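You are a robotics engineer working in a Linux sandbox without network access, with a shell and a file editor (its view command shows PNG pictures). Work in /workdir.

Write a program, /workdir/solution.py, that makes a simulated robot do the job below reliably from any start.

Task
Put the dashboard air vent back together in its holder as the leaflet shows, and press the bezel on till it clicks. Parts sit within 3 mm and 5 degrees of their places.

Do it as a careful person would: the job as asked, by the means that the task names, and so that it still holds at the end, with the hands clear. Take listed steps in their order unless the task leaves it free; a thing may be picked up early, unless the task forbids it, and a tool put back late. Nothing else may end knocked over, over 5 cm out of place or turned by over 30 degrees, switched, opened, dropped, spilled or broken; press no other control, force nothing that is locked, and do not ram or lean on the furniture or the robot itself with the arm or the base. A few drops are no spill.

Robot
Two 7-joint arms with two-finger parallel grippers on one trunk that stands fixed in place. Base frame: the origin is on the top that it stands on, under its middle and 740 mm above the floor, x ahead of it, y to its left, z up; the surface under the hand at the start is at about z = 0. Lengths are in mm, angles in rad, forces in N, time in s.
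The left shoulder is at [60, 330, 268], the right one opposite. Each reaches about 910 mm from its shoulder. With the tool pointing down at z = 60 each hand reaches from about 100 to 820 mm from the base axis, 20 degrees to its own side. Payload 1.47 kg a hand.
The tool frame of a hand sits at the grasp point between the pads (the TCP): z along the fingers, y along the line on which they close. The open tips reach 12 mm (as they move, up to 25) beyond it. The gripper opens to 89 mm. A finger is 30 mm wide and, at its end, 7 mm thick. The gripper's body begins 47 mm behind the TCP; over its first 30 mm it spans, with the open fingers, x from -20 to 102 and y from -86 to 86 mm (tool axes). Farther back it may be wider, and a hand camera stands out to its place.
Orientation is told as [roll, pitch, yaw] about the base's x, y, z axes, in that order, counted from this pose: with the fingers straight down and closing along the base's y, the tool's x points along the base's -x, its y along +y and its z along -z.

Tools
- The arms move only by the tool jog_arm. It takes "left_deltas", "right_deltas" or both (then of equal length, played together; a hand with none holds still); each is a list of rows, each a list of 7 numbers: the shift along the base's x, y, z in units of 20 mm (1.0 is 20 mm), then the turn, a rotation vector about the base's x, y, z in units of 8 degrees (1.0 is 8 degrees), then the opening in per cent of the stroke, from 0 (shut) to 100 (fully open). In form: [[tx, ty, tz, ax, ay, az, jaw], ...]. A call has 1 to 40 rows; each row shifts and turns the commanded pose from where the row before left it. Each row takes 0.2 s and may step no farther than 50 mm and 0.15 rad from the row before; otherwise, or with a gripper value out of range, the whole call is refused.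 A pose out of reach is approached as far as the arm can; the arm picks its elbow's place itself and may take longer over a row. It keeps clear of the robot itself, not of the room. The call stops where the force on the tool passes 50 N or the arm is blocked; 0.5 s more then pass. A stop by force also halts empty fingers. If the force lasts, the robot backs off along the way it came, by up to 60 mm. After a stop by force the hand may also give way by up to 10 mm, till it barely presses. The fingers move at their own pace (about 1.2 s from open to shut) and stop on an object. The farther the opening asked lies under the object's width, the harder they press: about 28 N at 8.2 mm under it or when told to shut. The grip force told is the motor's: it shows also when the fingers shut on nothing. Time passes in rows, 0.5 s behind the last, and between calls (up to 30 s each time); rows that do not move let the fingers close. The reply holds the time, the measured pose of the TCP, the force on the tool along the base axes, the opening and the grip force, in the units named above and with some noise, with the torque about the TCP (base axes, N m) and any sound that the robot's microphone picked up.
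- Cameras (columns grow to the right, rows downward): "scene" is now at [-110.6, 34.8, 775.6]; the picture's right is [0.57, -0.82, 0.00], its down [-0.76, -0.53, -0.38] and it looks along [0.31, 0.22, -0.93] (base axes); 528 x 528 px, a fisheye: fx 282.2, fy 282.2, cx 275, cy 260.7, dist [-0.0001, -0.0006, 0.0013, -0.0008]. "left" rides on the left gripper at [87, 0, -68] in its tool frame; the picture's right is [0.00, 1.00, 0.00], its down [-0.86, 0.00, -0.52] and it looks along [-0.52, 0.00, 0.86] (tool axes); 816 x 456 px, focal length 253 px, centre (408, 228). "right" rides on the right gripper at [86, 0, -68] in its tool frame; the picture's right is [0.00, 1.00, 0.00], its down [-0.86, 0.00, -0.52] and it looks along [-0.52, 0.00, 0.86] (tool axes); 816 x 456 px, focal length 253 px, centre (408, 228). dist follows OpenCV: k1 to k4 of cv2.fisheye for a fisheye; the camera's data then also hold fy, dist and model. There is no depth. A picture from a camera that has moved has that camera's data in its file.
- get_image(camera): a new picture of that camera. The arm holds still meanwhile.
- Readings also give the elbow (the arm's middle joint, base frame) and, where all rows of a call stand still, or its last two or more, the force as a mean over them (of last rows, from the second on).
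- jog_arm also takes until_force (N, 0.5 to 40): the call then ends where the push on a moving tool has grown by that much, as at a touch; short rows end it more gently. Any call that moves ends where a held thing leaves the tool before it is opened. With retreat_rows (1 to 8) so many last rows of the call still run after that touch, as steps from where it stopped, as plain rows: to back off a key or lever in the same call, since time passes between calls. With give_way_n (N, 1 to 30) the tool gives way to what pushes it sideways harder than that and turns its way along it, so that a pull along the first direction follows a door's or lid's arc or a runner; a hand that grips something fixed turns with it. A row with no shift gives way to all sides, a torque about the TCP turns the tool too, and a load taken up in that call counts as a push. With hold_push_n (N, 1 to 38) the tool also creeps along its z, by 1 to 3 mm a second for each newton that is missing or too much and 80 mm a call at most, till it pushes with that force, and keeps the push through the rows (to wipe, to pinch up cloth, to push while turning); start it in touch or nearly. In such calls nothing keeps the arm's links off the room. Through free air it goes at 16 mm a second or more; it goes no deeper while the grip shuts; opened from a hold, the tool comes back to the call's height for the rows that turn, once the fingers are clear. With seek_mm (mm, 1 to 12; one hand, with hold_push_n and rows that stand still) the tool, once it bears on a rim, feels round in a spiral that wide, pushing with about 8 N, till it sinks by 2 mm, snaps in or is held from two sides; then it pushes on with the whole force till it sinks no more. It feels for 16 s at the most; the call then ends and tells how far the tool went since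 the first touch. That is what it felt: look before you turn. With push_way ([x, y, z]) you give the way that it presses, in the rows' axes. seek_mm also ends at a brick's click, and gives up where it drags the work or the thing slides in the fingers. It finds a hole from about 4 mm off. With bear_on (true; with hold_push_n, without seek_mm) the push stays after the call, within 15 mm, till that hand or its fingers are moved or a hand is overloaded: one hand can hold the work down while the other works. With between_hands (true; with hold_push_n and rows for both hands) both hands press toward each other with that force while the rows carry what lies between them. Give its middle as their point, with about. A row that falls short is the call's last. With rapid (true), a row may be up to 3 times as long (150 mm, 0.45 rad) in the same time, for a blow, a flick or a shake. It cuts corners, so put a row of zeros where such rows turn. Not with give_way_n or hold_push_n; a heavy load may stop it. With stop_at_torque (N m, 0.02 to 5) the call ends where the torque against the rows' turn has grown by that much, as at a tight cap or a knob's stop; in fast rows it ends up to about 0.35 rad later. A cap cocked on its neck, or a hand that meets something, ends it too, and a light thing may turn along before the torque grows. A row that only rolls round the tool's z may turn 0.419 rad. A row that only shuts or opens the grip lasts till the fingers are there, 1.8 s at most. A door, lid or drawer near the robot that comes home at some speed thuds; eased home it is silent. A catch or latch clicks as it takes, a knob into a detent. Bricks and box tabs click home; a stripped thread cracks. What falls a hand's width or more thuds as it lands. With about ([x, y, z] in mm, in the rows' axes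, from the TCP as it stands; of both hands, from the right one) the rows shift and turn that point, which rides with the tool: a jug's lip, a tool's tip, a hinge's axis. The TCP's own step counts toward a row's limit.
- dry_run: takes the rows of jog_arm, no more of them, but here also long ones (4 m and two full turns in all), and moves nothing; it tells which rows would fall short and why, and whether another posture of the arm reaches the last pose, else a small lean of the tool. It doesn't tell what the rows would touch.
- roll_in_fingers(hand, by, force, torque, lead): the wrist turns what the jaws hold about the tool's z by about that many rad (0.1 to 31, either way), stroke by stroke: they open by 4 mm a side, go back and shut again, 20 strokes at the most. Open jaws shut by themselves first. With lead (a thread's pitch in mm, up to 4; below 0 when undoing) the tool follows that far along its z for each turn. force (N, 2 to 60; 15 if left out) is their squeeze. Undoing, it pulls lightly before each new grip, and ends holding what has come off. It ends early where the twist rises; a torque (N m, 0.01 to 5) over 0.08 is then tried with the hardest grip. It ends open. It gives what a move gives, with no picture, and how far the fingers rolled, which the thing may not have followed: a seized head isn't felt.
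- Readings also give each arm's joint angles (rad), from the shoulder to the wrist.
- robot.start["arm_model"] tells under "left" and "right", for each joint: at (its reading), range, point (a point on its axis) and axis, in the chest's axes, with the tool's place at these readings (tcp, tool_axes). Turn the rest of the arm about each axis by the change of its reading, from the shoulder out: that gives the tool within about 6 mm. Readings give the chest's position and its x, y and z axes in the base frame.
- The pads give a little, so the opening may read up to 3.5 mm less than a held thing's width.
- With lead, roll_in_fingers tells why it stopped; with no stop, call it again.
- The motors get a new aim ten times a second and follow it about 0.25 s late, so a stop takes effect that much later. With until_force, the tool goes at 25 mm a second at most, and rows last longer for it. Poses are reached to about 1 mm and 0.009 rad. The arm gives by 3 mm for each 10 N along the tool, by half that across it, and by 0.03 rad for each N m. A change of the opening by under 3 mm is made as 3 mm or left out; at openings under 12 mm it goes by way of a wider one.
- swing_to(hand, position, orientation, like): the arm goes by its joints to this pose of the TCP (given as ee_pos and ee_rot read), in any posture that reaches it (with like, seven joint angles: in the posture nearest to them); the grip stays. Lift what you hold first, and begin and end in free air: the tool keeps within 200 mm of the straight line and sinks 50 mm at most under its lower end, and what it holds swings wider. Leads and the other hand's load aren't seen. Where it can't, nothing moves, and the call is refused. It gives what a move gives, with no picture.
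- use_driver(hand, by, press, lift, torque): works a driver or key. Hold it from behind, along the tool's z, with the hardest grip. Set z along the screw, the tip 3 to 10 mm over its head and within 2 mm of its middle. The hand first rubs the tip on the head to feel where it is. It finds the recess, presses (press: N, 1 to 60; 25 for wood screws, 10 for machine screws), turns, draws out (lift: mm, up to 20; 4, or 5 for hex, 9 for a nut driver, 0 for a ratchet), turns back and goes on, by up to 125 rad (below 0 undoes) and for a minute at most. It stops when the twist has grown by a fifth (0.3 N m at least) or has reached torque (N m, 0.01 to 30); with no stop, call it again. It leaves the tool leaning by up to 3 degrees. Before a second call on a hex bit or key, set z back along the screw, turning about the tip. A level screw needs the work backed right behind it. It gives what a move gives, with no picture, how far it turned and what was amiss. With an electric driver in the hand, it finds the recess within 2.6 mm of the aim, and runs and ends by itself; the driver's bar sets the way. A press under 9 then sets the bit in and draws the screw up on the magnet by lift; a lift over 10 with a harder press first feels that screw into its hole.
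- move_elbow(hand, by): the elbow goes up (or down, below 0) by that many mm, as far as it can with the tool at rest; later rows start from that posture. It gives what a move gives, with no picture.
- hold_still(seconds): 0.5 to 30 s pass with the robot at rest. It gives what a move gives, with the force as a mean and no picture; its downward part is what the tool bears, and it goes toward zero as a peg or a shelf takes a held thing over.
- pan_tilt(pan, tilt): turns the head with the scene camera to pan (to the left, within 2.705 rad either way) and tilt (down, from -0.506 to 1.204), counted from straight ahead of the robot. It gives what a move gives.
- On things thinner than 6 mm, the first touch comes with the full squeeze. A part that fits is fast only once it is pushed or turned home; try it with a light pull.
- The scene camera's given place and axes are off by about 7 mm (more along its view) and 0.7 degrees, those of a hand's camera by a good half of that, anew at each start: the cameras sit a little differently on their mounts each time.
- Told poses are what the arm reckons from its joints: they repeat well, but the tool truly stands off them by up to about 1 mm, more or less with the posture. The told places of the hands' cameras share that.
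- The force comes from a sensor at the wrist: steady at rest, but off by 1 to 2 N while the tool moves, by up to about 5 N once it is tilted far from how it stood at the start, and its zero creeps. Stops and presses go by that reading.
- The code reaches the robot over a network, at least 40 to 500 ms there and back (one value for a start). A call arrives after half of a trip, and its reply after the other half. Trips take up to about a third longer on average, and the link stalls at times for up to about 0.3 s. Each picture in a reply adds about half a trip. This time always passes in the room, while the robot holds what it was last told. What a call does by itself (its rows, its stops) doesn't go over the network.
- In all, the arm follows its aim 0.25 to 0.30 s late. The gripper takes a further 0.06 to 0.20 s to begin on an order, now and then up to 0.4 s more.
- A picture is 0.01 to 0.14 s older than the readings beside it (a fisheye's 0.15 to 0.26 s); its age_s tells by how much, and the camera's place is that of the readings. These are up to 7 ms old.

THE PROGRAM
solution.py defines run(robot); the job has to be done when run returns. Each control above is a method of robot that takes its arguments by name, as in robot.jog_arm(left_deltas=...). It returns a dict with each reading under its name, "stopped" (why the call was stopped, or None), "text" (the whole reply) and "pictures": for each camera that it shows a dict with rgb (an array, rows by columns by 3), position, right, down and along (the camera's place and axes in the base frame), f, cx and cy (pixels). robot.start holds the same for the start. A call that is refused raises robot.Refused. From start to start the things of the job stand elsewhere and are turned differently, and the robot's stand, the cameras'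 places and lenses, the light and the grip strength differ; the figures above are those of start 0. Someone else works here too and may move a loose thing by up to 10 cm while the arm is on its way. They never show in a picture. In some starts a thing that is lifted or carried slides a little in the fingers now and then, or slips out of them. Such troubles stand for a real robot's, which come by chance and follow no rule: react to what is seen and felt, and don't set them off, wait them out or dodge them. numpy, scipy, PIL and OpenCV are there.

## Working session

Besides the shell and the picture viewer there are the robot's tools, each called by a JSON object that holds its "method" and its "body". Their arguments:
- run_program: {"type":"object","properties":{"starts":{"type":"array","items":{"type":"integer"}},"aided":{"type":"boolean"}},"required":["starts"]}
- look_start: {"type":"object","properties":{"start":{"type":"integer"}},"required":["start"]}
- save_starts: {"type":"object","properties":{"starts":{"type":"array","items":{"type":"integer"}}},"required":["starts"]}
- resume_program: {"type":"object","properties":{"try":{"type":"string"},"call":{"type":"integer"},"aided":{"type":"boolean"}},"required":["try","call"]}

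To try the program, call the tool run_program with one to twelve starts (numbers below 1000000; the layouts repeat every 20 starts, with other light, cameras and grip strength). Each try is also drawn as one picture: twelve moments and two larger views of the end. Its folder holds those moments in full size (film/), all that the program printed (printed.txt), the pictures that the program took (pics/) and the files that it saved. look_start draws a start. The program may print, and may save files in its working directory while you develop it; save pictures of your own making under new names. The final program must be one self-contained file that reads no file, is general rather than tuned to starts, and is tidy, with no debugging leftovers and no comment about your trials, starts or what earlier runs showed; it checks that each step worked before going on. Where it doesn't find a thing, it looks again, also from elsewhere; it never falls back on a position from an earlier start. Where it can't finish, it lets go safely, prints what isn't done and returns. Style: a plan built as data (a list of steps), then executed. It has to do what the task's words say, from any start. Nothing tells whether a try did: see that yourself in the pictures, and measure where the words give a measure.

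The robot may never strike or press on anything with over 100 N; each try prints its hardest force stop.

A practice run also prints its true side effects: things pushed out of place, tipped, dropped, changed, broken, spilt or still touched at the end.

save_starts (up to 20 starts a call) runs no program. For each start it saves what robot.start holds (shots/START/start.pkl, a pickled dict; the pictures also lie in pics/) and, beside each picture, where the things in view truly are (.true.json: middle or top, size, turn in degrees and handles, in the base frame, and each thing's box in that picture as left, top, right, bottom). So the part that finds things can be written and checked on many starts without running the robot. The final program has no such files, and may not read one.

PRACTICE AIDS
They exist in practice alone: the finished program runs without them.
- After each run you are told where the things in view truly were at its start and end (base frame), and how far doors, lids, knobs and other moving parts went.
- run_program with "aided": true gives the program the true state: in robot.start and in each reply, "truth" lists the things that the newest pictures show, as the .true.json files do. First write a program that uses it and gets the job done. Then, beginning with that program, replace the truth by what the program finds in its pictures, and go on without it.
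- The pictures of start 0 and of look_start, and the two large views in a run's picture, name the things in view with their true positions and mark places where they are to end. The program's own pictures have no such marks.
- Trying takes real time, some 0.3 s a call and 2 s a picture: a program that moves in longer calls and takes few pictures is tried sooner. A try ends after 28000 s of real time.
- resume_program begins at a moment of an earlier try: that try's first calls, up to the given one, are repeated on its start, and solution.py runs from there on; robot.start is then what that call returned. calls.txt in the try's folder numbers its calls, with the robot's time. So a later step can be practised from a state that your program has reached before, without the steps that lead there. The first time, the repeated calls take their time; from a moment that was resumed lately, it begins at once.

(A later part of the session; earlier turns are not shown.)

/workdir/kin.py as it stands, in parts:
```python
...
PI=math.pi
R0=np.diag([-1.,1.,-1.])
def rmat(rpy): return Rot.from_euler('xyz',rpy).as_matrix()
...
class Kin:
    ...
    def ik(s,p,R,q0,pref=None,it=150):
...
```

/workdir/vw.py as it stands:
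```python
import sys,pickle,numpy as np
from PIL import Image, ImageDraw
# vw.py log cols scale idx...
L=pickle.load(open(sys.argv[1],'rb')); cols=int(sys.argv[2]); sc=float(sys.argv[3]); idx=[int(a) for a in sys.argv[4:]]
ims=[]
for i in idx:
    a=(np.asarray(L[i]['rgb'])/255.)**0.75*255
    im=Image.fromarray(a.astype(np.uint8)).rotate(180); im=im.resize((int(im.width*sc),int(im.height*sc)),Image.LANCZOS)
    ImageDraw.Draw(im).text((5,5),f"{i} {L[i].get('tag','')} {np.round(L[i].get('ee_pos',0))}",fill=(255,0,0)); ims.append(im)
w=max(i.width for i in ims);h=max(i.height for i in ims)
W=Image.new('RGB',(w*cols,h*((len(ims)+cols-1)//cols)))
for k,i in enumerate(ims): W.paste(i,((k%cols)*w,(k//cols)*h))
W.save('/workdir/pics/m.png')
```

View /workdir/pics/m.png

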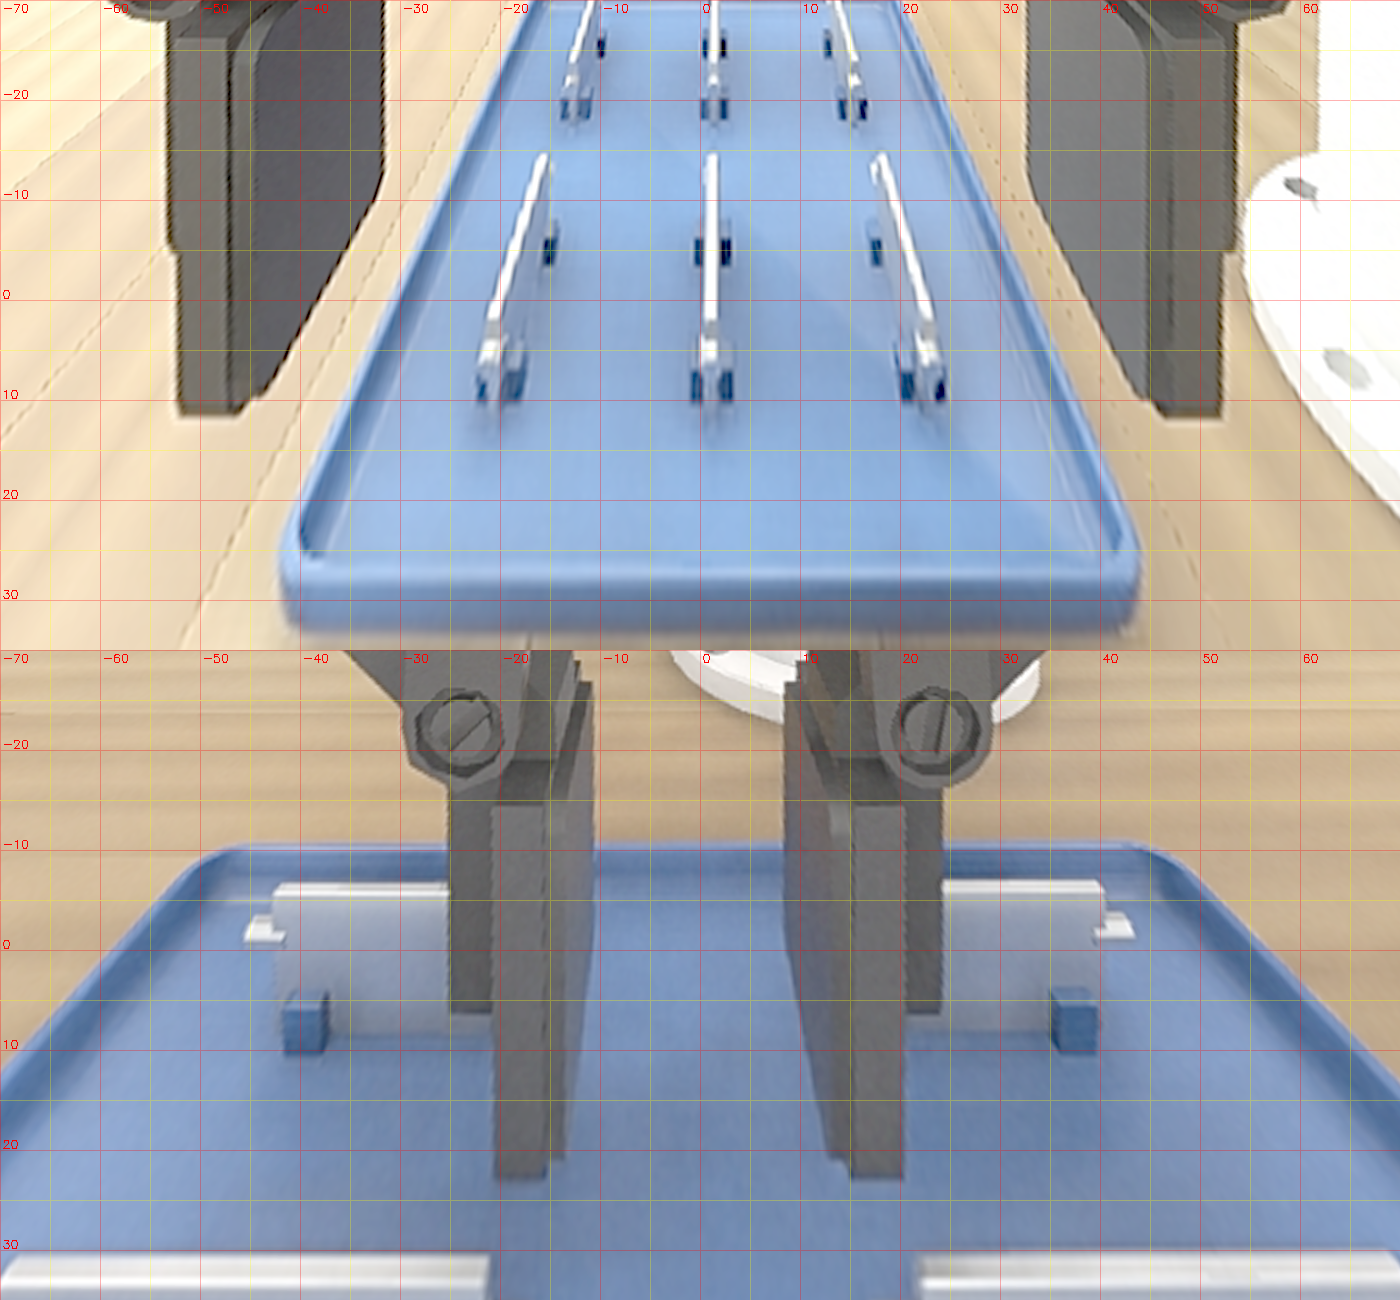

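```bash
cd /workdir; (sed '/^if __name__/,$d' kin.py; cat <<'E'
LOG=[]
np.set_printoptions(precision=3,suppress=True,linewidth=200)
def dump(name='log.pkl'): pickle.dump(LOG,open(name,'wb'))
class Arm:
    def __init__(s,robot,hand):
        s.r=robot; s.h=hand; s.last=robot.start; s.jaw=100; s.K=Kin(robot.start,hand); s.a=s.rot(); s.p=s.pos()
    def pos(s): return np.array(s.last[s.h+'_ee_pos'],float)
    def rot(s): return np.array(s.last[s.h+'_ee_rot'],float)
    def q(s): return np.array(s.last[s.h+'_joint angles'],float)
    def sync(s):
        a=s.rot(); a[2]+=2*PI*round((s.a[2]-a[2])/(2*PI)); s.a=a; s.p=s.pos()
    def rows(s,p,rpy,step=40):
        d=np.array(p,float)-s.p; a=s.a; b=np.array(rpy,float)
        n=max(1,math.ceil(np.linalg.norm(d)/step),math.ceil(np.linalg.norm(b-a)/0.135))
        out=[]
        for i in range(n):
            rv=Rot.from_matrix(rmat(a+(b-a)*(i+1)/n)@rmat(a+(b-a)*i/n).T).as_rotvec()
            out.append(list(map(float,[*(d/n/20),*(np.degrees(rv)/8),s.jaw])))
        return out
    def say(s,w):
        L=s.last; snd=[l for l in L['text'].split('\n') if not l.startswith(('left','right','chest','head','time'))]
        print(s.h,w,'->',s.pos(),s.rot(),'F',L[s.h+'_wrist_force'],'T',L[s.h+'_torque'],'w',L[s.h+'_width'],L[s.h+'_finger_force'],L['stopped'],'t',L['time_s'],snd)
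    def move(s,p,rpy=None,step=40,jaw=None,extra=0,**k):
        if jaw is not None: s.jaw=jaw
        if rpy is None: rpy=s.a
        if np.isscalar(rpy): rpy=[0,0,rpy]
        rows=s.rows(p,rpy,step); rows+=[[0,0,0,0,0,0,s.jaw]]*extra
        for i in range(0,len(rows),40):
            s.last=s.r.jog_arm(**{s.h+'_deltas':rows[i:i+40]},**k)
            if s.last['stopped']: break
        s.p=np.array(p,float); s.a=np.array(rpy,float); s.say(f'to {s.p} {s.a}')
        if s.last['stopped']: s.sync()
        return s.last
    def grip(s,mm):
        s.jaw=mm/88.7*100; s.last=s.r.jog_arm(**{s.h+'_deltas':[[0,0,0,0,0,0,s.jaw]]}); s.say(f'grip {mm}')
    def swing(s,p,rpy,like):
        if np.isscalar(rpy): rpy=[0,0,rpy]
        q,e=s.K.ik(np.array(p,float),rmat(rpy)@R0,np.array(like,float),np.array(like,float))
        s.last=s.r.swing_to(hand=s.h,position=list(map(float,p)),orientation=list(map(float,rpy)),like=list(map(float,q)))
        s.p=np.array(p,float); s.a=np.array(rpy,float); s.say(f'swing {s.p} {s.a} {s.q()}')
    def shot(s,tag='',cam=None,other=None):
        r=s.r.get_image(camera=cam or s.h); p=dict(r['pictures'][cam or s.h]); p['tag']=tag; p['hand']=s.h
        p['ee_pos']=s.pos(); p['ee_rot']=s.rot(); p['width']=s.last[s.h+'_width']; p['truth']=r.get('truth'); p['q']=s.q()
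        if other is not None: p['o_pos']=other.pos(); p['o_rot']=other.rot()
        LOG.append(p); return p
E
) > lib1.py; cat lib1.py > solution.py; cat >> solution.py <<'E'
def run(robot):
  try:
    A=Arm(robot,'right'); B=Arm(robot,'left')
    A.move([300,-76,200],0); A.move([227,-76,120],-PI/2,jaw=22); A.shot('hover')
    A.move([227,-76,55]); A.move([227,-76,42.5],step=2.5); A.shot('pre'); A.grip(0); A.shot('grip')
    A.move([227,-76,70],step=10); A.shot('lift')
    A.move([300,0,180],0); A.shot('carry')
    B.move([300,500,250],-PI/2)
    B.move([300,135,215],[0,-0.85,-PI/2]); B.shot('face',other=A)
    A.move([300,0,180],-PI/4); B.shot('45',other=A)
    A.move([300,-20,180],-PI/2); B.shot('profile',other=A)
    B.move([300,450,250],-PI/2)
    A.move([261,165,150],-PI/2); A.move([261,165,128],step=4); A.shot('above')
    A.move([261,165,112],step=2,until_force=3); A.shot('in1')
    A.move([261,165,70],step=2,until_force=3); A.shot('in2')
    p=A.pos(); A.move(p+[0,0,2],step=2); A.grip(5.5); A.shot('rel')
    A.move([261,165,130],step=8); A.shot('after'); A.move([290,150,130],0,jaw=100); A.shot('after')
  finally: dump()
E
```

```text
(no output)
```

{"method": "run_program", "body": {"starts": [0], "aided": true}}

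```text
start 0: the program ran to its end; ended at 41 s after 34 calls; force stops 0; side effects: none; picture: runs/007_start0/film.png
truly, at the start (base frame, mm): silver slat middle [205.0, 432.0, 15.0], turned -90.0 degrees; silver slat middle [250.0, 432.0, 15.0], turned -90.0 degrees; silver slat middle [295.0, 432.0, 15.0], turned -90.0 degrees; silver slat middle [205.0, 348.0, 15.0], turned -90.0 degrees; silver slat middle [250.0, 348.0, 15.0], turned -90.0 degrees; silver slat middle [295.0, 348.0, 15.0], turned -90.0 degrees; white vane middle [187.0, -76.0, 15.0], turned -90.0 degrees; white vane middle [227.0, -76.0, 15.0], turned -90.0 degrees; red thumb wheel middle [209.0, -194.0, 22.0], turned -90.0 degrees; black bezel middle [301.0, -110.0, 11.0], turned -90.0 degrees; air vent leaflet middle [544.0, 52.0, 133.0], turned -93.0 degrees; vent housing middle [250.0, 150.0, 51.0], turned -90.0 degrees; vent holder middle [250.0, 150.0, 19.0], turned -90.0 degrees; grey parts tray middle [255.0, -110.0, 7.0], turned -90.0 degrees; garage door section middle [826.0, 39.0, 427.0], turned to -0.0 degrees (shut 0.0, open 95.0)
truly, at the end (base frame, mm): silver slat middle [205.0, 432.0, 15.0], turned -90.0 degrees; silver slat middle [250.0, 432.0, 15.0], turned -90.0 degrees; silver slat middle [295.0, 432.0, 15.0], turned -90.0 degrees; silver slat middle [205.0, 348.0, 15.0], turned -90.0 degrees; silver slat middle [250.0, 348.0, 15.0], turned -90.0 degrees; silver slat middle [295.0, 348.0, 15.0], turned -90.0 degrees; white vane middle [187.0, -76.0, 15.0], turned -90.0 degrees; white vane middle [262.0, 165.0, 46.0], turned -90.0 degrees; red thumb wheel middle [209.0, -194.0, 22.0], turned -90.0 degrees; black bezel middle [301.0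, -110.0, 11.0], turned -90.0 degrees; vent housing middle [251.0, 150.0, 51.0], turned -90.0 degrees; vent holder middle [250.0, 150.0, 19.0], turned -90.0 degrees; blue parts tray middle [250.0, 390.0, 6.0], turned -90.0 degrees; air vent leaflet middle [544.0, 52.0, 133.0], turned -93.0 degrees; grey parts tray middle [255.0, -110.0, 7.0], turned -90.0 degrees
truly, parts that move: garage door section turns from 0 (shut) to 95 (open) degrees: -0 at the start, -0 to -0 on the way, -0 at the end
 0. 180.] [0. 0. 0.] -> [300.   -0.2 180.1] [ 0.002  0.002 -0.002] F [-0.1, 0.2, 0.0] T [-0.02, -0.01, 0.0] w 3.1 24.8 None t 13.5 []
left to [300. 500. 250.] [ 0.     0.    -1.571] -> [299.7 499.9 249.4] [-0.004  0.002 -1.571] F [0.0, -0.2, 0.1] T [0.02, -0.01, -0.01] w 88.7 0.0 None t 16.7 []
left to [300. 135. 215.] [ 0.    -0.85  -1.571] -> [299.3 134.9 214.7] [-0.009 -0.848 -1.569] F [-0.2, 0.2, 0.1] T [-0.02, -0.05, -0.01] w 88.7 0.1 None t 19.3 []
right to [300.   0. 180.] [ 0.     0.    -0.785] -> [299.8  -0.2 179.8] [ 0.002  0.002 -0.787] F [0.0, 0.0, 0.1] T [0.0, -0.01, 0.0] w 3.1 24.9 None t 21.3 []
right to [300. -20. 180.] [ 0.     0.    -1.571] -> [300.3 -20.4 180.1] [ 0.004  0.004 -1.569] F [-0.1, 0.2, 0.1] T [-0.03, 0.0, 0.0] w 3.1 25.0 None t 23.2 []
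left to [300. 450. 250.] [ 0.     0.    -1.571] -> [299.4 450.5 249.7] [ 0.    -0.004 -1.569] F [0.1, -0.3, -0.1] T [0.02, 0.01, 0.01] w 88.7 0.1 None t 25.7 []
right to [261. 165. 150.] [ 0.     0.    -1.571] -> [260.7 165.7 149.8] [ 0.    -0.002 -1.567] F [-0.2, 0.3, 0.3] T [-0.04, -0.04, 0.0] w 3.1 24.9 None t 27.3 []
right to [261. 165. 128.] [ 0.     0.    -1.571] -> [261.5 165.2 128. ] [ 0.    -0.002 -1.567] F [-0.1, 0.1, 0.0] T [-0.02, -0.01, 0.0] w 3.1 25.4 None t 29.1 []
right to [261. 165. 112.] [ 0.     0.    -1.571] -> [261.  164.8 111.4] [ 0.    -0.002 -1.567] F [0.0, 0.0, 0.2] T [-0.01, 0.01, 0.0] w 3.1 25.2 None t 31.4 []
right to [261. 165.  70.] [ 0.     0.    -1.571] -> [261.7 165.2  99. ] [ 0.    -0.002 -1.567] F [-0.4, -0.4, 1.1] T [0.0, -0.04, 0.0] w 3.1 24.9 stopped in row 9 (right hand): the force on the tool changed by as much as was asked; the commanded pose now lies on the row's line, as far along as the tool got t 33.9 ["stopped in row 9 (right hand): the force on the tool changed by as much as was asked; the commanded pose now lies on the row's line, as far along as the tool got"]
right to [261.7 165.2 101. ] [ 0.    -0.002 -1.567] -> [260.7 164.6 100.8] [ 0.    -0.002 -1.567] F [0.1, 0.0, 0.1] T [0.0, 0.01, 0.0] w 3.1 25.2 None t 34.8 []
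right grip 5.5 -> [261.4 165.4 101. ] [ 0.    -0.002 -1.567] F [0.0, 0.0, 0.0] T [0.0, 0.0, 0.0] w 5.6 0.0 None t 36.2 []
right to [261. 165. 130.] [ 0.    -0.002 -1.567] -> [260.4 165.1 129.5] [ 0.     0.    -1.567] F [-0.2, 0.0, 0.0] T [-0.01, -0.02, -0.01] w 5.6 0.1 None t 37.8 []
right to [290. 150. 130.] [0. 0. 0.] -> [289.1 150.7 130.3] [-0.002  0.005  0.   ] F [-0.2, 0.1, 0.5] T [-0.02, -0.03, 0.0] w 88.3 0.0 None t 40.9 []
```

```bash
cd /workdir; cut -c1-230 runs/007_start0/printed.txt | head -8;  python3 vw.py runs/007_start0/log.pkl 2 1.1 1 2 5 6 7 8 10 13
```

```text
right to [300. -76. 200.] [0. 0. 0.] -> [299.3 -76.3 199.7] [ 0.    -0.002  0.   ] F [0.0, 0.0, 0.3] T [-0.01, 0.0, 0.0] w 88.7 0.0 None t 1.9 []
right to [227. -76. 120.] [ 0.     0.    -1.571] -> [226.9 -75.7 119. ] [ 0.002 -0.005 -1.573] F [0.0, 0.1, 0.1] T [-0.02, 0.0, 0.0] w 19.5 0.0 None t 5.0 []
right to [227. -76.  55.] [ 0.     0.    -1.571] -> [226.6 -75.4  54.4] [-0.002 -0.007 -1.569] F [0.2, 0.6, -0.7] T [-0.09, 0.04, 0.0] w 19.5 0.0 None t 6.1 []
right to [227.  -76.   42.5] [ 0.     0.    -1.571] -> [226.6 -75.3  41.8] [ 0.    -0.005 -1.569] F [0.1, 0.1, -0.1] T [-0.02, 0.02, 0.0] w 19.5 0.1 None t 7.7 []
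right grip 0 -> [226.6 -75.4  41.8] [-0.002  0.    -1.569] F [-0.2, 0.0, 0.5] T [0.01, -0.02, 0.0] w 3.1 25.4 None t 9.0 []
right to [227. -76.  70.] [ 0.     0.    -1.571] -> [227.  -75.9  69.9] [-0.002  0.    -1.569] F [-0.1, 0.7, -0.2] T [-0.1, -0.01, -0.01] w 3.1 24.9 None t 10.3 []
right to [300.   0. 180.] [0. 0. 0.] -> [300.   -0.2 180.1] [ 0.002  0.002 -0.002] F [-0.1, 0.2, 0.0] T [-0.02, -0.01, 0.0] w 3.1 24.8 None t 13.5 []
left to [300. 500. 250.] [ 0.     0.    -1.571] -> [299.7 499.9 249.4] [-0.004  0.002 -1.571] F [0.0, -0.2, 0.1] T [0.02, -0.01, -0.01] w 88.7 0.0 None t 16.7 []
```

View /workdir/pics/m.png

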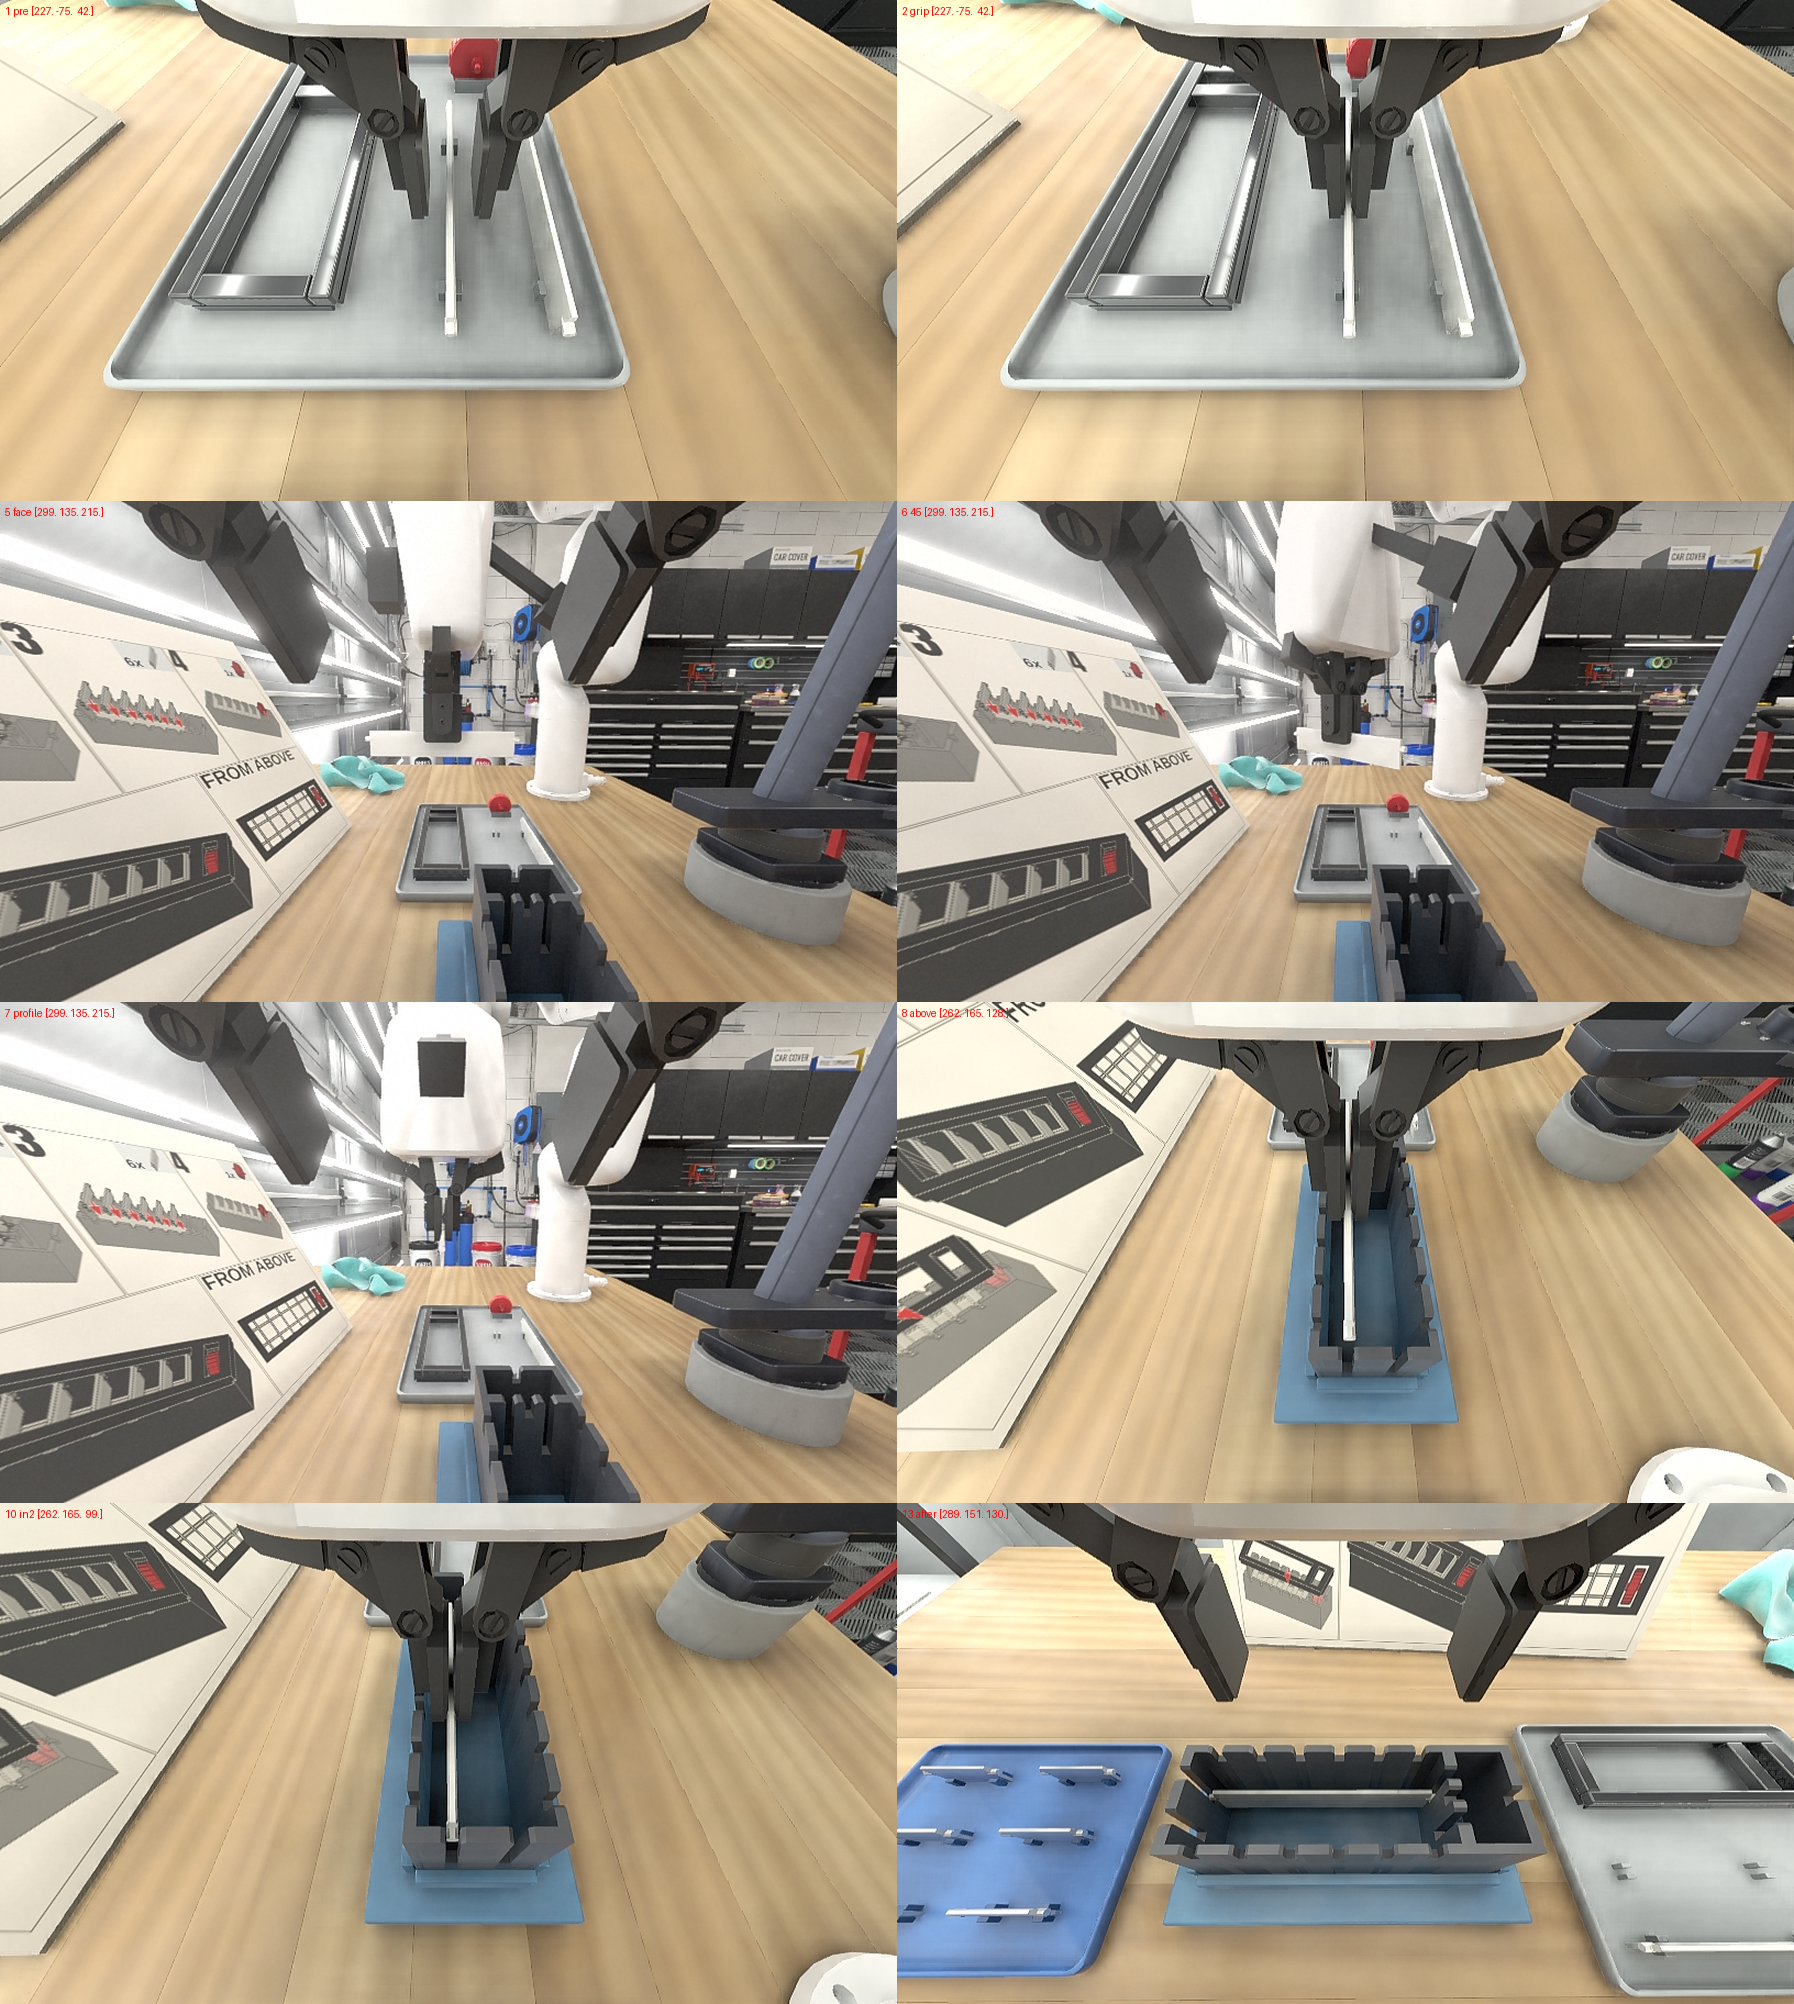

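```bash
cd /workdir; python3 -c "
import pickle
L=pickle.load(open('runs/007_start0/log.pkl','rb'))
for i in (2,3,10,11,12,13): print(i,[ (t['name'],t['centre'],t['yaw'],t['tilt']) for t in L[i]['truth'] if 'vane' in t['name'] or 'housing' in t['name']] if isinstance(L[i]['truth'],list) else L[i]['truth'])
" | cut -c1-400; cat lib1.py > solution.py; cat >> solution.py <<'E'
def run(robot):
  try:
    A=Arm(robot,'right'); B=Arm(robot,'left')
    A.move([300,-76,200],0); A.grip(0)
    for x0,x1 in((227,261.3),(187,239.3)):
        A.move([x0,-76,130],-PI/2,jaw=15)
        A.move([x0,-76,55]); A.move([x0,-76,40.5],step=2.5); A.grip(0)
        A.move([x0,-76,140],step=20)
        A.move([x1,165,140],-PI/2); A.move([x1,165,124],step=4)
        A.move([x1,165,100.5],step=2,until_force=3); A.grip(6); A.move([x1,165,130],step=8)
    A.move([280,-150,160]); A.move([280,-150,160],0,jaw=30)
    B.move([300,500,250],-PI/2,jaw=15); B.swing([250,390,150],-PI/2,[0.5,-.4,-1,2.9,2.4,-.6,-1.3])
    for k,(x,y) in enumerate([(295,348),(250,348),(205,348),(295,432),(250,432),(205,432)]):
        B.move([x,y,130],-PI/2,jaw=15); B.move([x,y,55]); B.move([x,y,40.5],step=2.5); B.grip(0)
        if k==0: B.shot('grip')
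        B.move([x,y,135],step=20)
        y1=150-37.5+21*k
        B.move([250,y1,135],-PI); B.move([250,y1,122],step=3)
        if k==0: B.shot('above')
        B.move([250,y1,100.5],step=2,until_force=3); B.grip(6); B.move([250,y1,135],step=8)
    B.shot('slats'); B.move([280,400,200],-PI/2)
    A.move([209,-194,75],0,jaw=25); A.move([209,-194,53],step=3); A.shot('pre'); A.grip(0); A.shot('wheel')
    A.move([209,-194,140],step=20); A.move([250.3,84,140]); A.move([250.3,84,125],step=3);  A.shot('wheel')
    A.move([250.3,84,107],step=2,until_force=3); A.grip(18); A.move([250.3,84,140],step=10); A.move([290,150,130],jaw=100); A.shot('all')
    A.move([301,-110,130],-PI/2,jaw=66/.887); A.move([301,-110,45]); A.move([301,-110,28],step=2,until_force=3); A.shot('pre'); A.grip(0); A.shot('bezel')
    A.move([301,-110,180],step=20)
    B.swing([300,300,250],-PI/2,[0,-.6,0,2.5,0,1.2,1]); B.move([300,135,170],[0,-1.0,-PI/2],jaw=100)
    A.move([300,-30,200],0); B.shot('bez',other=A); A.move([300,-30,200],-PI/4);  B.shot('bez',other=A); A.move([300,-50,180],-PI/2); B.shot('bez',other=A)
    B.move([300,450,250],-PI/2)
    A.move([250.3,150,150]); A.move([250.3,150,125],step=3); A.shot('above'); A.move([250.3,150,90],step=1.5,until_force=4); A.shot('touch')
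    A.grip(70); A.move(A.p+[0,0,30]); A.shot('put'); A.grip(44)
    A.move(A.p+[0,0,-30],step=2,until_force=3)
    for i in range(8):
        A.move(A.p+[0,0,-1.5],step=2,extra=2)
        if A.last['stopped'] or A.last['right_wrist_force'][2]>42: break
    A.move([250,150,150]); A.shot('end'); A.move([290,150,130],0,jaw=100); A.shot('end')
  finally: dump()
E
```

```text
2 [('white vane', [187.0, -76.0, 15.0], -90.0, 0), ('white vane', [227.0, -76.0, 15.0], -90.0, 0), ('vent housing', [250.0, 150.0, 51.0], -90.0, 0)]
3 [('white vane', [187.0, -76.0, 15.0], -90.0, 0), ('white vane', [227.0, -76.0, 43.0], -90.0, 0), ('vent housing', [250.0, 150.0, 51.0], -90.0, 0)]
10 [('white vane', [187.0, -76.0, 15.0], -90.0, 0), ('white vane', [262.0, 165.0, 72.0], -90.0, 0), ('vent housing', [250.0, 150.0, 51.0], -90.0, 0)]
11 [('white vane', [187.0, -76.0, 15.0], -90.0, 0), ('white vane', [262.0, 165.0, 46.0], -90.0, 0), ('vent housing', [251.0, 150.0, 51.0], -90.0, 0)]
12 [('white vane', [187.0, -76.0, 15.0], -90.0, 0), ('white vane', [262.0, 165.0, 46.0], -90.0, 0), ('vent housing', [251.0, 150.0, 51.0], -90.0, 0)]
13 [('white vane', [187.0, -76.0, 15.0], -90.0, 0), ('white vane', [262.0, 165.0, 46.0], -90.0, 0), ('vent housing', [251.0, 150.0, 51.0], -90.0, 0)]
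```

{"method": "run_program", "body": {"starts": [0], "aided": true}}

```text
start 0: the program ran to its end; ended at 249 s after 142 calls; force stops 0; side effects: none; picture: runs/008_start0/film.png
truly, at the start (base frame, mm): silver slat middle [205.0, 432.0, 15.0], turned -90.0 degrees; silver slat middle [250.0, 432.0, 15.0], turned -90.0 degrees; silver slat middle [295.0, 432.0, 15.0], turned -90.0 degrees; silver slat middle [205.0, 348.0, 15.0], turned -90.0 degrees; silver slat middle [250.0, 348.0, 15.0], turned -90.0 degrees; silver slat middle [295.0, 348.0, 15.0], turned -90.0 degrees; white vane middle [187.0, -76.0, 15.0], turned -90.0 degrees; white vane middle [227.0, -76.0, 15.0], turned -90.0 degrees; red thumb wheel middle [209.0, -194.0, 22.0], turned -90.0 degrees; black bezel middle [301.0, -110.0, 11.0], turned -90.0 degrees; air vent leaflet middle [544.0, 52.0, 133.0], turned -93.0 degrees; vent housing middle [250.0, 150.0, 51.0], turned -90.0 degrees; vent holder middle [250.0, 150.0, 19.0], turned -90.0 degrees; grey parts tray middle [255.0, -110.0, 7.0], turned -90.0 degrees; garage door section middle [826.0, 39.0, 427.0], turned to -0.0 degrees (shut 0.0, open 95.0)
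truly, at the end (base frame, mm): silver slat middle [249.0, 218.0, 70.0], turned 180.0 degrees; silver slat middle [250.0, 197.0, 70.0], turned 180.0 degrees; silver slat middle [249.0, 176.0, 70.0], turned 180.0 degrees; silver slat middle [249.0, 156.0, 70.0], turned -180.0 degrees; silver slat middle [249.0, 135.0, 70.0], turned -180.0 degrees; silver slat middle [249.0, 114.0, 70.0], turned -180.0 degrees; white vane middle [238.0, 166.0, 46.0], turned -90.0 degrees; white vane middle [260.0, 166.0, 46.0], turned -90.0 degrees; red thumb wheel middle [250.0, 85.0, 74.0], turned -90.0 degrees; black bezel middle [249.0, 150.0, 85.0], turned -90.0 degrees; vent housing middle [249.0, 151.0, 51.0], turned -90.0 degrees; vent holder middle [250.0, 150.0, 19.0], turned -90.0 degrees; blue parts tray middle [249.0, 390.0, 6.0], turned -90.0 degrees; air vent leaflet middle [544.0, 52.0, 133.0], turned -93.0 degrees; grey parts tray middle [255.0, -110.0, 7.0], turned -90.0 degrees
truly, parts that move: garage door section turns from 0 (shut) to 95 (open) degrees: -0 at the start, -0 to -0 on the way, -0 at the end
.6] T [0.03, -0.04, 0.0] w 70.1 0.1 None t 229.2 []
right grip 44 -> [249.4 150.  140.2] [ 0.    -0.004 -1.569] F [0.3, 0.1, 0.2] T [0.0, 0.04, 0.0] w 44.0 0.0 None t 230.8 []
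right to [249.3 150.4 110.3] [ 0.    -0.004 -1.569] -> [249.5 150.2 116.1] [ 0.    -0.004 -1.569] F [0.1, 0.1, 1.0] T [0.04, 0.01, 0.0] w 44.0 0.0 stopped in row 14 (right hand): the force on the tool changed by as much as was asked; the commanded pose now lies on the row's line, as far along as the tool got t 234.1 ["stopped in row 14 (right hand): the force on the tool changed by as much as was asked; the commanded pose now lies on the row's line, as far along as the tool got"]
right to [249.5 150.2 114.6] [ 0.    -0.004 -1.569] -> [249.6 150.4 116. ] [ 0.    -0.002 -1.569] F [0.4, -0.2, 2.9] T [0.07, 0.05, 0.0] w 44.0 0.1 None t 235.3 []
right to [249.5 150.2 113.1] [ 0.    -0.004 -1.569] -> [249.8 150.6 115.9] [ 0.    -0.002 -1.569] F [-0.3, -2.5, 7.0] T [0.02, 0.07, 0.0] w 44.0 0.3 None t 236.5 []
right to [249.5 150.2 111.6] [ 0.    -0.004 -1.569] -> [249.8 150.8 115.8] [ 0.    -0.002 -1.569] F [-0.4, -3.5, 9.2] T [-0.02, 0.12, 0.0] w 44.3 0.6 None t 237.7 []
right to [249.5 150.2 110.1] [ 0.    -0.004 -1.569] -> [249.6 150.9 115.6] [ 0.002 -0.002 -1.569] F [-0.4, -5.0, 12.9] T [0.0, 0.1, 0.0] w 45.0 1.9 None t 238.9 []
right to [249.5 150.2 108.6] [ 0.    -0.004 -1.569] -> [249.7 150.9 115.6] [ 0.002  0.    -1.569] F [-0.9, -4.1, 14.3] T [-0.06, 0.13, 0.0] w 45.0 2.4 None t 240.1 []
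right to [249.5 150.2 107.1] [ 0.    -0.004 -1.569] -> [250.  151.3 115.5] [-0.002  0.002 -1.569] F [-1.5, -5.8, 18.4] T [-0.26, 0.2, -0.02] w 43.1 4.2 None t 241.8 []
right to [249.5 150.2 105.6] [ 0.    -0.004 -1.569] -> [250.3 151.3 115.5] [-0.004  0.002 -1.569] F [-1.8, -6.7, 20.7] T [-0.24, 0.22, -0.03] w 42.8 3.9 None t 243.0 []
right to [249.5 150.2 104.1] [ 0.    -0.004 -1.569] -> [250.7 151.3 115.5] [-0.004  0.002 -1.569] F [-1.9, -7.6, 22.6] T [-0.3, 0.28, -0.02] w 43.1 4.8 None t 244.2 []
right to [250. 150. 150.] [ 0.    -0.004 -1.569] -> [250.2 149.  149.5] [ 0.002  0.    -1.569] F [0.2, -0.4, 0.1] T [0.06, 0.01, 0.0] w 44.3 0.0 stopped in row 2 (right hand): the held thing left the tool; the commanded pose is now the measured one t 245.2 ['stopped in row 2 (right hand): the held thing left the tool; the commanded pose is now the measured one']
right to [290. 150. 130.] [0. 0. 0.] -> [290.5 150.2 130.2] [0.002 0.002 0.   ] F [0.0, 0.0, 0.5] T [0.0, 0.0, 0.0] w 88.7 0.0 None t 248.5 []
```

```bash
cd /workdir; cut -c1-200 runs/008_start0/printed.txt | grep -v "grip 6" | awk '/grip|stopped|100.5|107/' | head -40; tail -22 runs/008_start0/printed.txt | head -9 | cut -c1-330; python3 -c "
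import pickle
L=pickle.load(open('runs/008_start0/log.pkl','rb'))
for i,p in enumerate(L): print(i,p['tag'],[(t['centre'],t['yaw'],t['tilt']) for t in p['truth'] if 'bezel' in t['name']])
print([(t['name'],t['tilt']) for t in L[-1]['truth'] if 'tilt' in t])
"; python3 vw.py runs/008_start0/log.pkl 2 1.1 1 2 5 6 9 10 13 16
```

```text
right grip 0 -> [299.6 -76.2 199.7] [ 0.     0.    -0.002] F [0.1, 0.1, 0.1] T [-0.01, 0.02, 0.01] w 0.0 22.8 None t 4.0 []
right grip 0 -> [227.  -75.2  40.6] [-0.002 -0.006 -1.571] F [0.1, 0.2, 0.2] T [-0.04, 0.01, 0.0] w 3.1 25.2 None t 11.2 []
right to [261.3 165.  100.5] [ 0.     0.    -1.571] -> [261.3 164.7 100. ] [ 0.002 -0.001 -1.571] F [0.1, -0.1, 0.1] T [0.0, 0.02, 0.0] w 3.1 25.0 None t 19.6 []
right grip 0 -> [186.8 -75.7  40.4] [ 0.001  0.    -1.57 ] F [0.1, 0.2, 0.3] T [-0.02, 0.02, 0.0] w 3.1 25.1 None t 28.8 []
right to [239.3 165.  100.5] [ 0.     0.    -1.571] -> [238.9 164.6 100. ] [ 0.001 -0.002 -1.57 ] F [0.0, -0.1, -0.1] T [0.01, -0.01, 0.0] w 3.1 25.5 None t 38.3 []
left grip 0 -> [295.4 347.9  40.7] [-0.002  0.    -1.573] F [-0.1, -0.1, 0.1] T [0.01, -0.01, 0.0] w 3.1 25.3 None t 61.0 []
left to [250.  112.5 100.5] [ 0.     0.    -3.142] -> [249.4 112.9 100.4] [-0.002 -0.003 -3.142] F [-0.1, -0.1, -0.2] T [0.0, -0.01, 0.0] w 3.1 25.3 None t 70.3 []
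left grip 0 -> [249.2 348.3  40.2] [ 0.    -0.004 -1.571] F [-0.2, 0.0, -0.2] T [-0.01, -0.02, -0.01] w 3.1 25.1 None t 80.5 []
left to [250.  133.5 100.5] [ 0.     0.    -3.142] -> [249.4 133.2 100.4] [ 0.004 -0.002 -3.14 ] F [0.0, -0.1, 0.1] T [0.0, 0.0, 0.0] w 3.1 24.7 None t 89.6 []
left grip 0 -> [203.6 348.3  39.9] [-0.003  0.004 -1.571] F [-0.1, -0.2, 0.0] T [0.01, 0.0, 0.0] w 3.1 24.6 None t 99.6 []
left to [250.  154.5 100.5] [ 0.     0.    -3.142] -> [249.2 154.8 102.1] [ 0.     0.003 -3.14 ] F [0.0, -0.3, 0.0] T [0.03, 0.0, -0.01] w 3.1 24.8 stopped in row 11 (left hand): the force on the tool
left grip 0 -> [296.2 430.7  40.6] [ 0.    -0.007 -1.576] F [-0.1, -0.1, 0.1] T [0.0, -0.01, 0.0] w 3.1 25.1 None t 119.6 []
left to [250.  175.5 100.5] [ 0.     0.    -3.142] -> [250.8 175.  107.8] [-0.002 -0.005 -3.141] F [-0.2, 0.4, 0.5] T [-0.05, -0.03, 0.0] w 3.1 25.4 stopped in row 9 (left hand): the force on the tool
left grip 0 -> [249.4 432.1  40.9] [-0.002  0.005 -1.574] F [-0.1, 0.0, -0.2] T [-0.01, -0.01, 0.0] w 3.1 25.4 None t 138.9 []
left to [250.  196.5 100.5] [ 0.     0.    -3.142] -> [250.  196.7 100.5] [-0.002  0.004  3.14 ] F [-0.1, -0.4, -0.1] T [0.0, -0.01, 0.0] w 3.1 25.2 None t 148.0 []
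left grip 0 -> [204.2 432.6  40.8] [ 0.003  0.004 -1.572] F [0.1, -0.1, -0.2] T [-0.01, 0.02, -0.01] w 3.1 25.3 None t 158.2 []
left to [250.  217.5 100.5] [ 0.     0.    -3.142] -> [249.7 217.4 100.1] [-0.001  0.003 -3.138] F [0.0, 0.0, 0.1] T [-0.02, 0.01, -0.01] w 3.1 25.1 None t 167.2 []
right grip 0 -> [ 209.8 -193.7   52.7] [ 0.004  0.    -0.004] F [-0.1, -0.1, 0.5] T [0.04, -0.02, 0.01] w 12.1 28.0 None t 178.4 []
right to [250.3  84.  107. ] [0. 0. 0.] -> [251.   84.6 108.5] [ 0.004  0.    -0.004] F [0.2, 0.1, 0.6] T [-0.01, 0.0, 0.0] w 12.1 27.8 stopped in row 9 (right hand): the force on the tool changed by 
right grip 18 -> [251.   84.6 108.4] [ 0.004  0.    -0.004] F [0.2, 0.2, 0.5] T [-0.02, 0.02, 0.0] w 18.0 0.1 None t 189.5 []
right grip 0 -> [ 300.4 -109.9   28.4] [ 0.    -0.003 -1.569] F [0.6, 0.1, 0.5] T [0.0, 0.07, 0.01] w 60.1 27.3 None t 201.1 []
right to [250.3 150.   90. ] [ 0.     0.    -1.571] -> [249.3 150.4 110.3] [ 0.    -0.004 -1.569] F [0.0, -0.1, 1.0] T [-0.07, -0.02, 0.01] w 60.1 26.7 stopped in row 13 (right hand): the force on the
right grip 70 -> [249.8 149.8 110.2] [ 0.    -0.004 -1.569] F [-0.1, 0.0, 0.4] T [0.0, -0.01, 0.01] w 70.1 0.1 None t 228.4 []
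right grip 44 -> [249.4 150.  140.2] [ 0.    -0.004 -1.569] F [0.3, 0.1, 0.2] T [0.0, 0.04, 0.0] w 44.0 0.0 None t 230.8 []
right to [249.3 150.4 110.3] [ 0.    -0.004 -1.569] -> [249.5 150.2 116.1] [ 0.    -0.004 -1.569] F [0.1, 0.1, 1.0] T [0.04, 0.01, 0.0] w 44.0 0.0 stopped in row 14 (right hand): the force on the tool
right to [249.5 150.2 107.1] [ 0.    -0.004 -1.569] -> [250.  151.3 115.5] [-0.002  0.002 -1.569] F [-1.5, -5.8, 18.4] T [-0.26, 0.2, -0.02] w 43.1 4.2 None t 241.8 []
right to [250. 150. 150.] [ 0.    -0.004 -1.569] -> [250.2 149.  149.5] [ 0.002  0.    -1.569] F [0.2, -0.4, 0.1] T [0.06, 0.01, 0.0] w 44.3 0.0 stopped in row 2 (right hand): the held thing left the 
left to [300. 135. 170.] [ 0.    -1.    -1.571] -> [300.  135.1 169.9] [ 0.005 -1.    -1.573] F [-0.5, 0.1, 0.2] T [-0.02, -0.06, 0.03] w 88.7 0.0 None t 210.0 []
right to [300. -30. 200.] [0. 0. 0.] -> [299.3 -30.3 200.7] [-0.002 -0.002 -0.004] F [0.2, 0.0, 0.0] T [0.0, 0.02, 0.01] w 60.1 26.8 None t 213.0 []
right to [300. -30. 200.] [ 0.     0.    -0.785] -> [299.6 -30.1 200.2] [-0.002  0.    -0.786] F [-0.3, 0.2, 0.2] T [-0.02, -0.04, 0.0] w 60.1 26.3 None t 214.9 []
right to [300. -50. 180.] [ 0.     0.    -1.571] -> [299.9 -49.8 180.5] [ 0.002  0.002 -1.569] F [-0.1, -0.3, -0.3] T [0.04, -0.03, 0.01] w 60.1 26.6 None t 216.9 []
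left to [300. 450. 250.] [ 0.     0.    -1.571] -> [299.8 450.5 250.8] [-0.002 -0.002 -1.569] F [0.0, -0.2, 0.0] T [0.02, 0.0, -0.01] w 88.7 0.1 None t 219.4 []
right to [250.3 150.  150. ] [ 0.     0.    -1.571] -> [249.5 150.2 149.6] [ 0.    -0.002 -1.569] F [0.1, -0.3, -0.3] T [0.05, 0.0, 0.01] w 60.1 27.0 None t 221.4 []
right to [250.3 150.  125. ] [ 0.     0.    -1.571] -> [249.6 150.3 125.5] [ 0.    -0.002 -1.569] F [0.2, -0.3, -0.2] T [0.05, 0.03, 0.0] w 60.1 26.1 None t 223.8 []
right to [250.3 150.   90. ] [ 0.     0.    -1.571] -> [249.3 150.4 110.3] [ 0.    -0.004 -1.569] F [0.0, -0.1, 1.0] T [-0.07, -0.02, 0.01] w 60.1 26.7 stopped in row 13 (right hand): the force on the tool changed by as much as was asked; the commanded pose now lies on the row's line, as far along as the tool got t 227.1 ["stopp
right grip 70 -> [249.8 149.8 110.2] [ 0.    -0.004 -1.569] F [-0.1, 0.0, 0.4] T [0.0, -0.01, 0.01] w 70.1 0.1 None t 228.4 []
0 grip [([301.0, -110.0, 11.0], -90.0, 0)]
1 above [([301.0, -110.0, 11.0], -90.0, 0)]
2 slats [([301.0, -110.0, 11.0], -90.0, 0)]
3 pre [([301.0, -110.0, 11.0], -90.0, 0)]
4 wheel [([301.0, -110.0, 11.0], -90.0, 0)]
5 wheel [([301.0, -110.0, 11.0], -90.0, 0)]
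6 all [([301.0, -110.0, 11.0], -90.0, 0)]
7 pre [([301.0, -110.0, 11.0], -90.0, 0)]
8 bezel [([300.0, -110.0, 11.0], -90.0, 0)]
9 bez [([299.0, -30.0, 183.0], 0.0, 0)]
10 bez [([300.0, -30.0, 179.0], -45.0, 1)]
11 bez [([300.0, -50.0, 160.0], -90.0, 1)]
12 above [([249.0, 150.0, 103.0], -90.0, 2)]
13 touch [([249.0, 150.0, 87.0], -90.0, 2)]
14 put [([249.0, 150.0, 85.0], -90.0, 0)]
15 end [([249.0, 150.0, 85.0], -90.0, 0)]
16 end [([249.0, 150.0, 85.0], -90.0, 0)]
[('silver slat', 0), ('silver slat', 0), ('silver slat', 0), ('silver slat', 0), ('silver slat', 0), ('silver slat', 0), ('white vane', 0), ('white vane', 0), ('red thumb wheel', 15), ('black bezel', 0), ('vent housing', 0), ('vent holder', 0), ('blue parts tray', 0), ('air vent leaflet', 0), ('grey parts tray', 0)]
```

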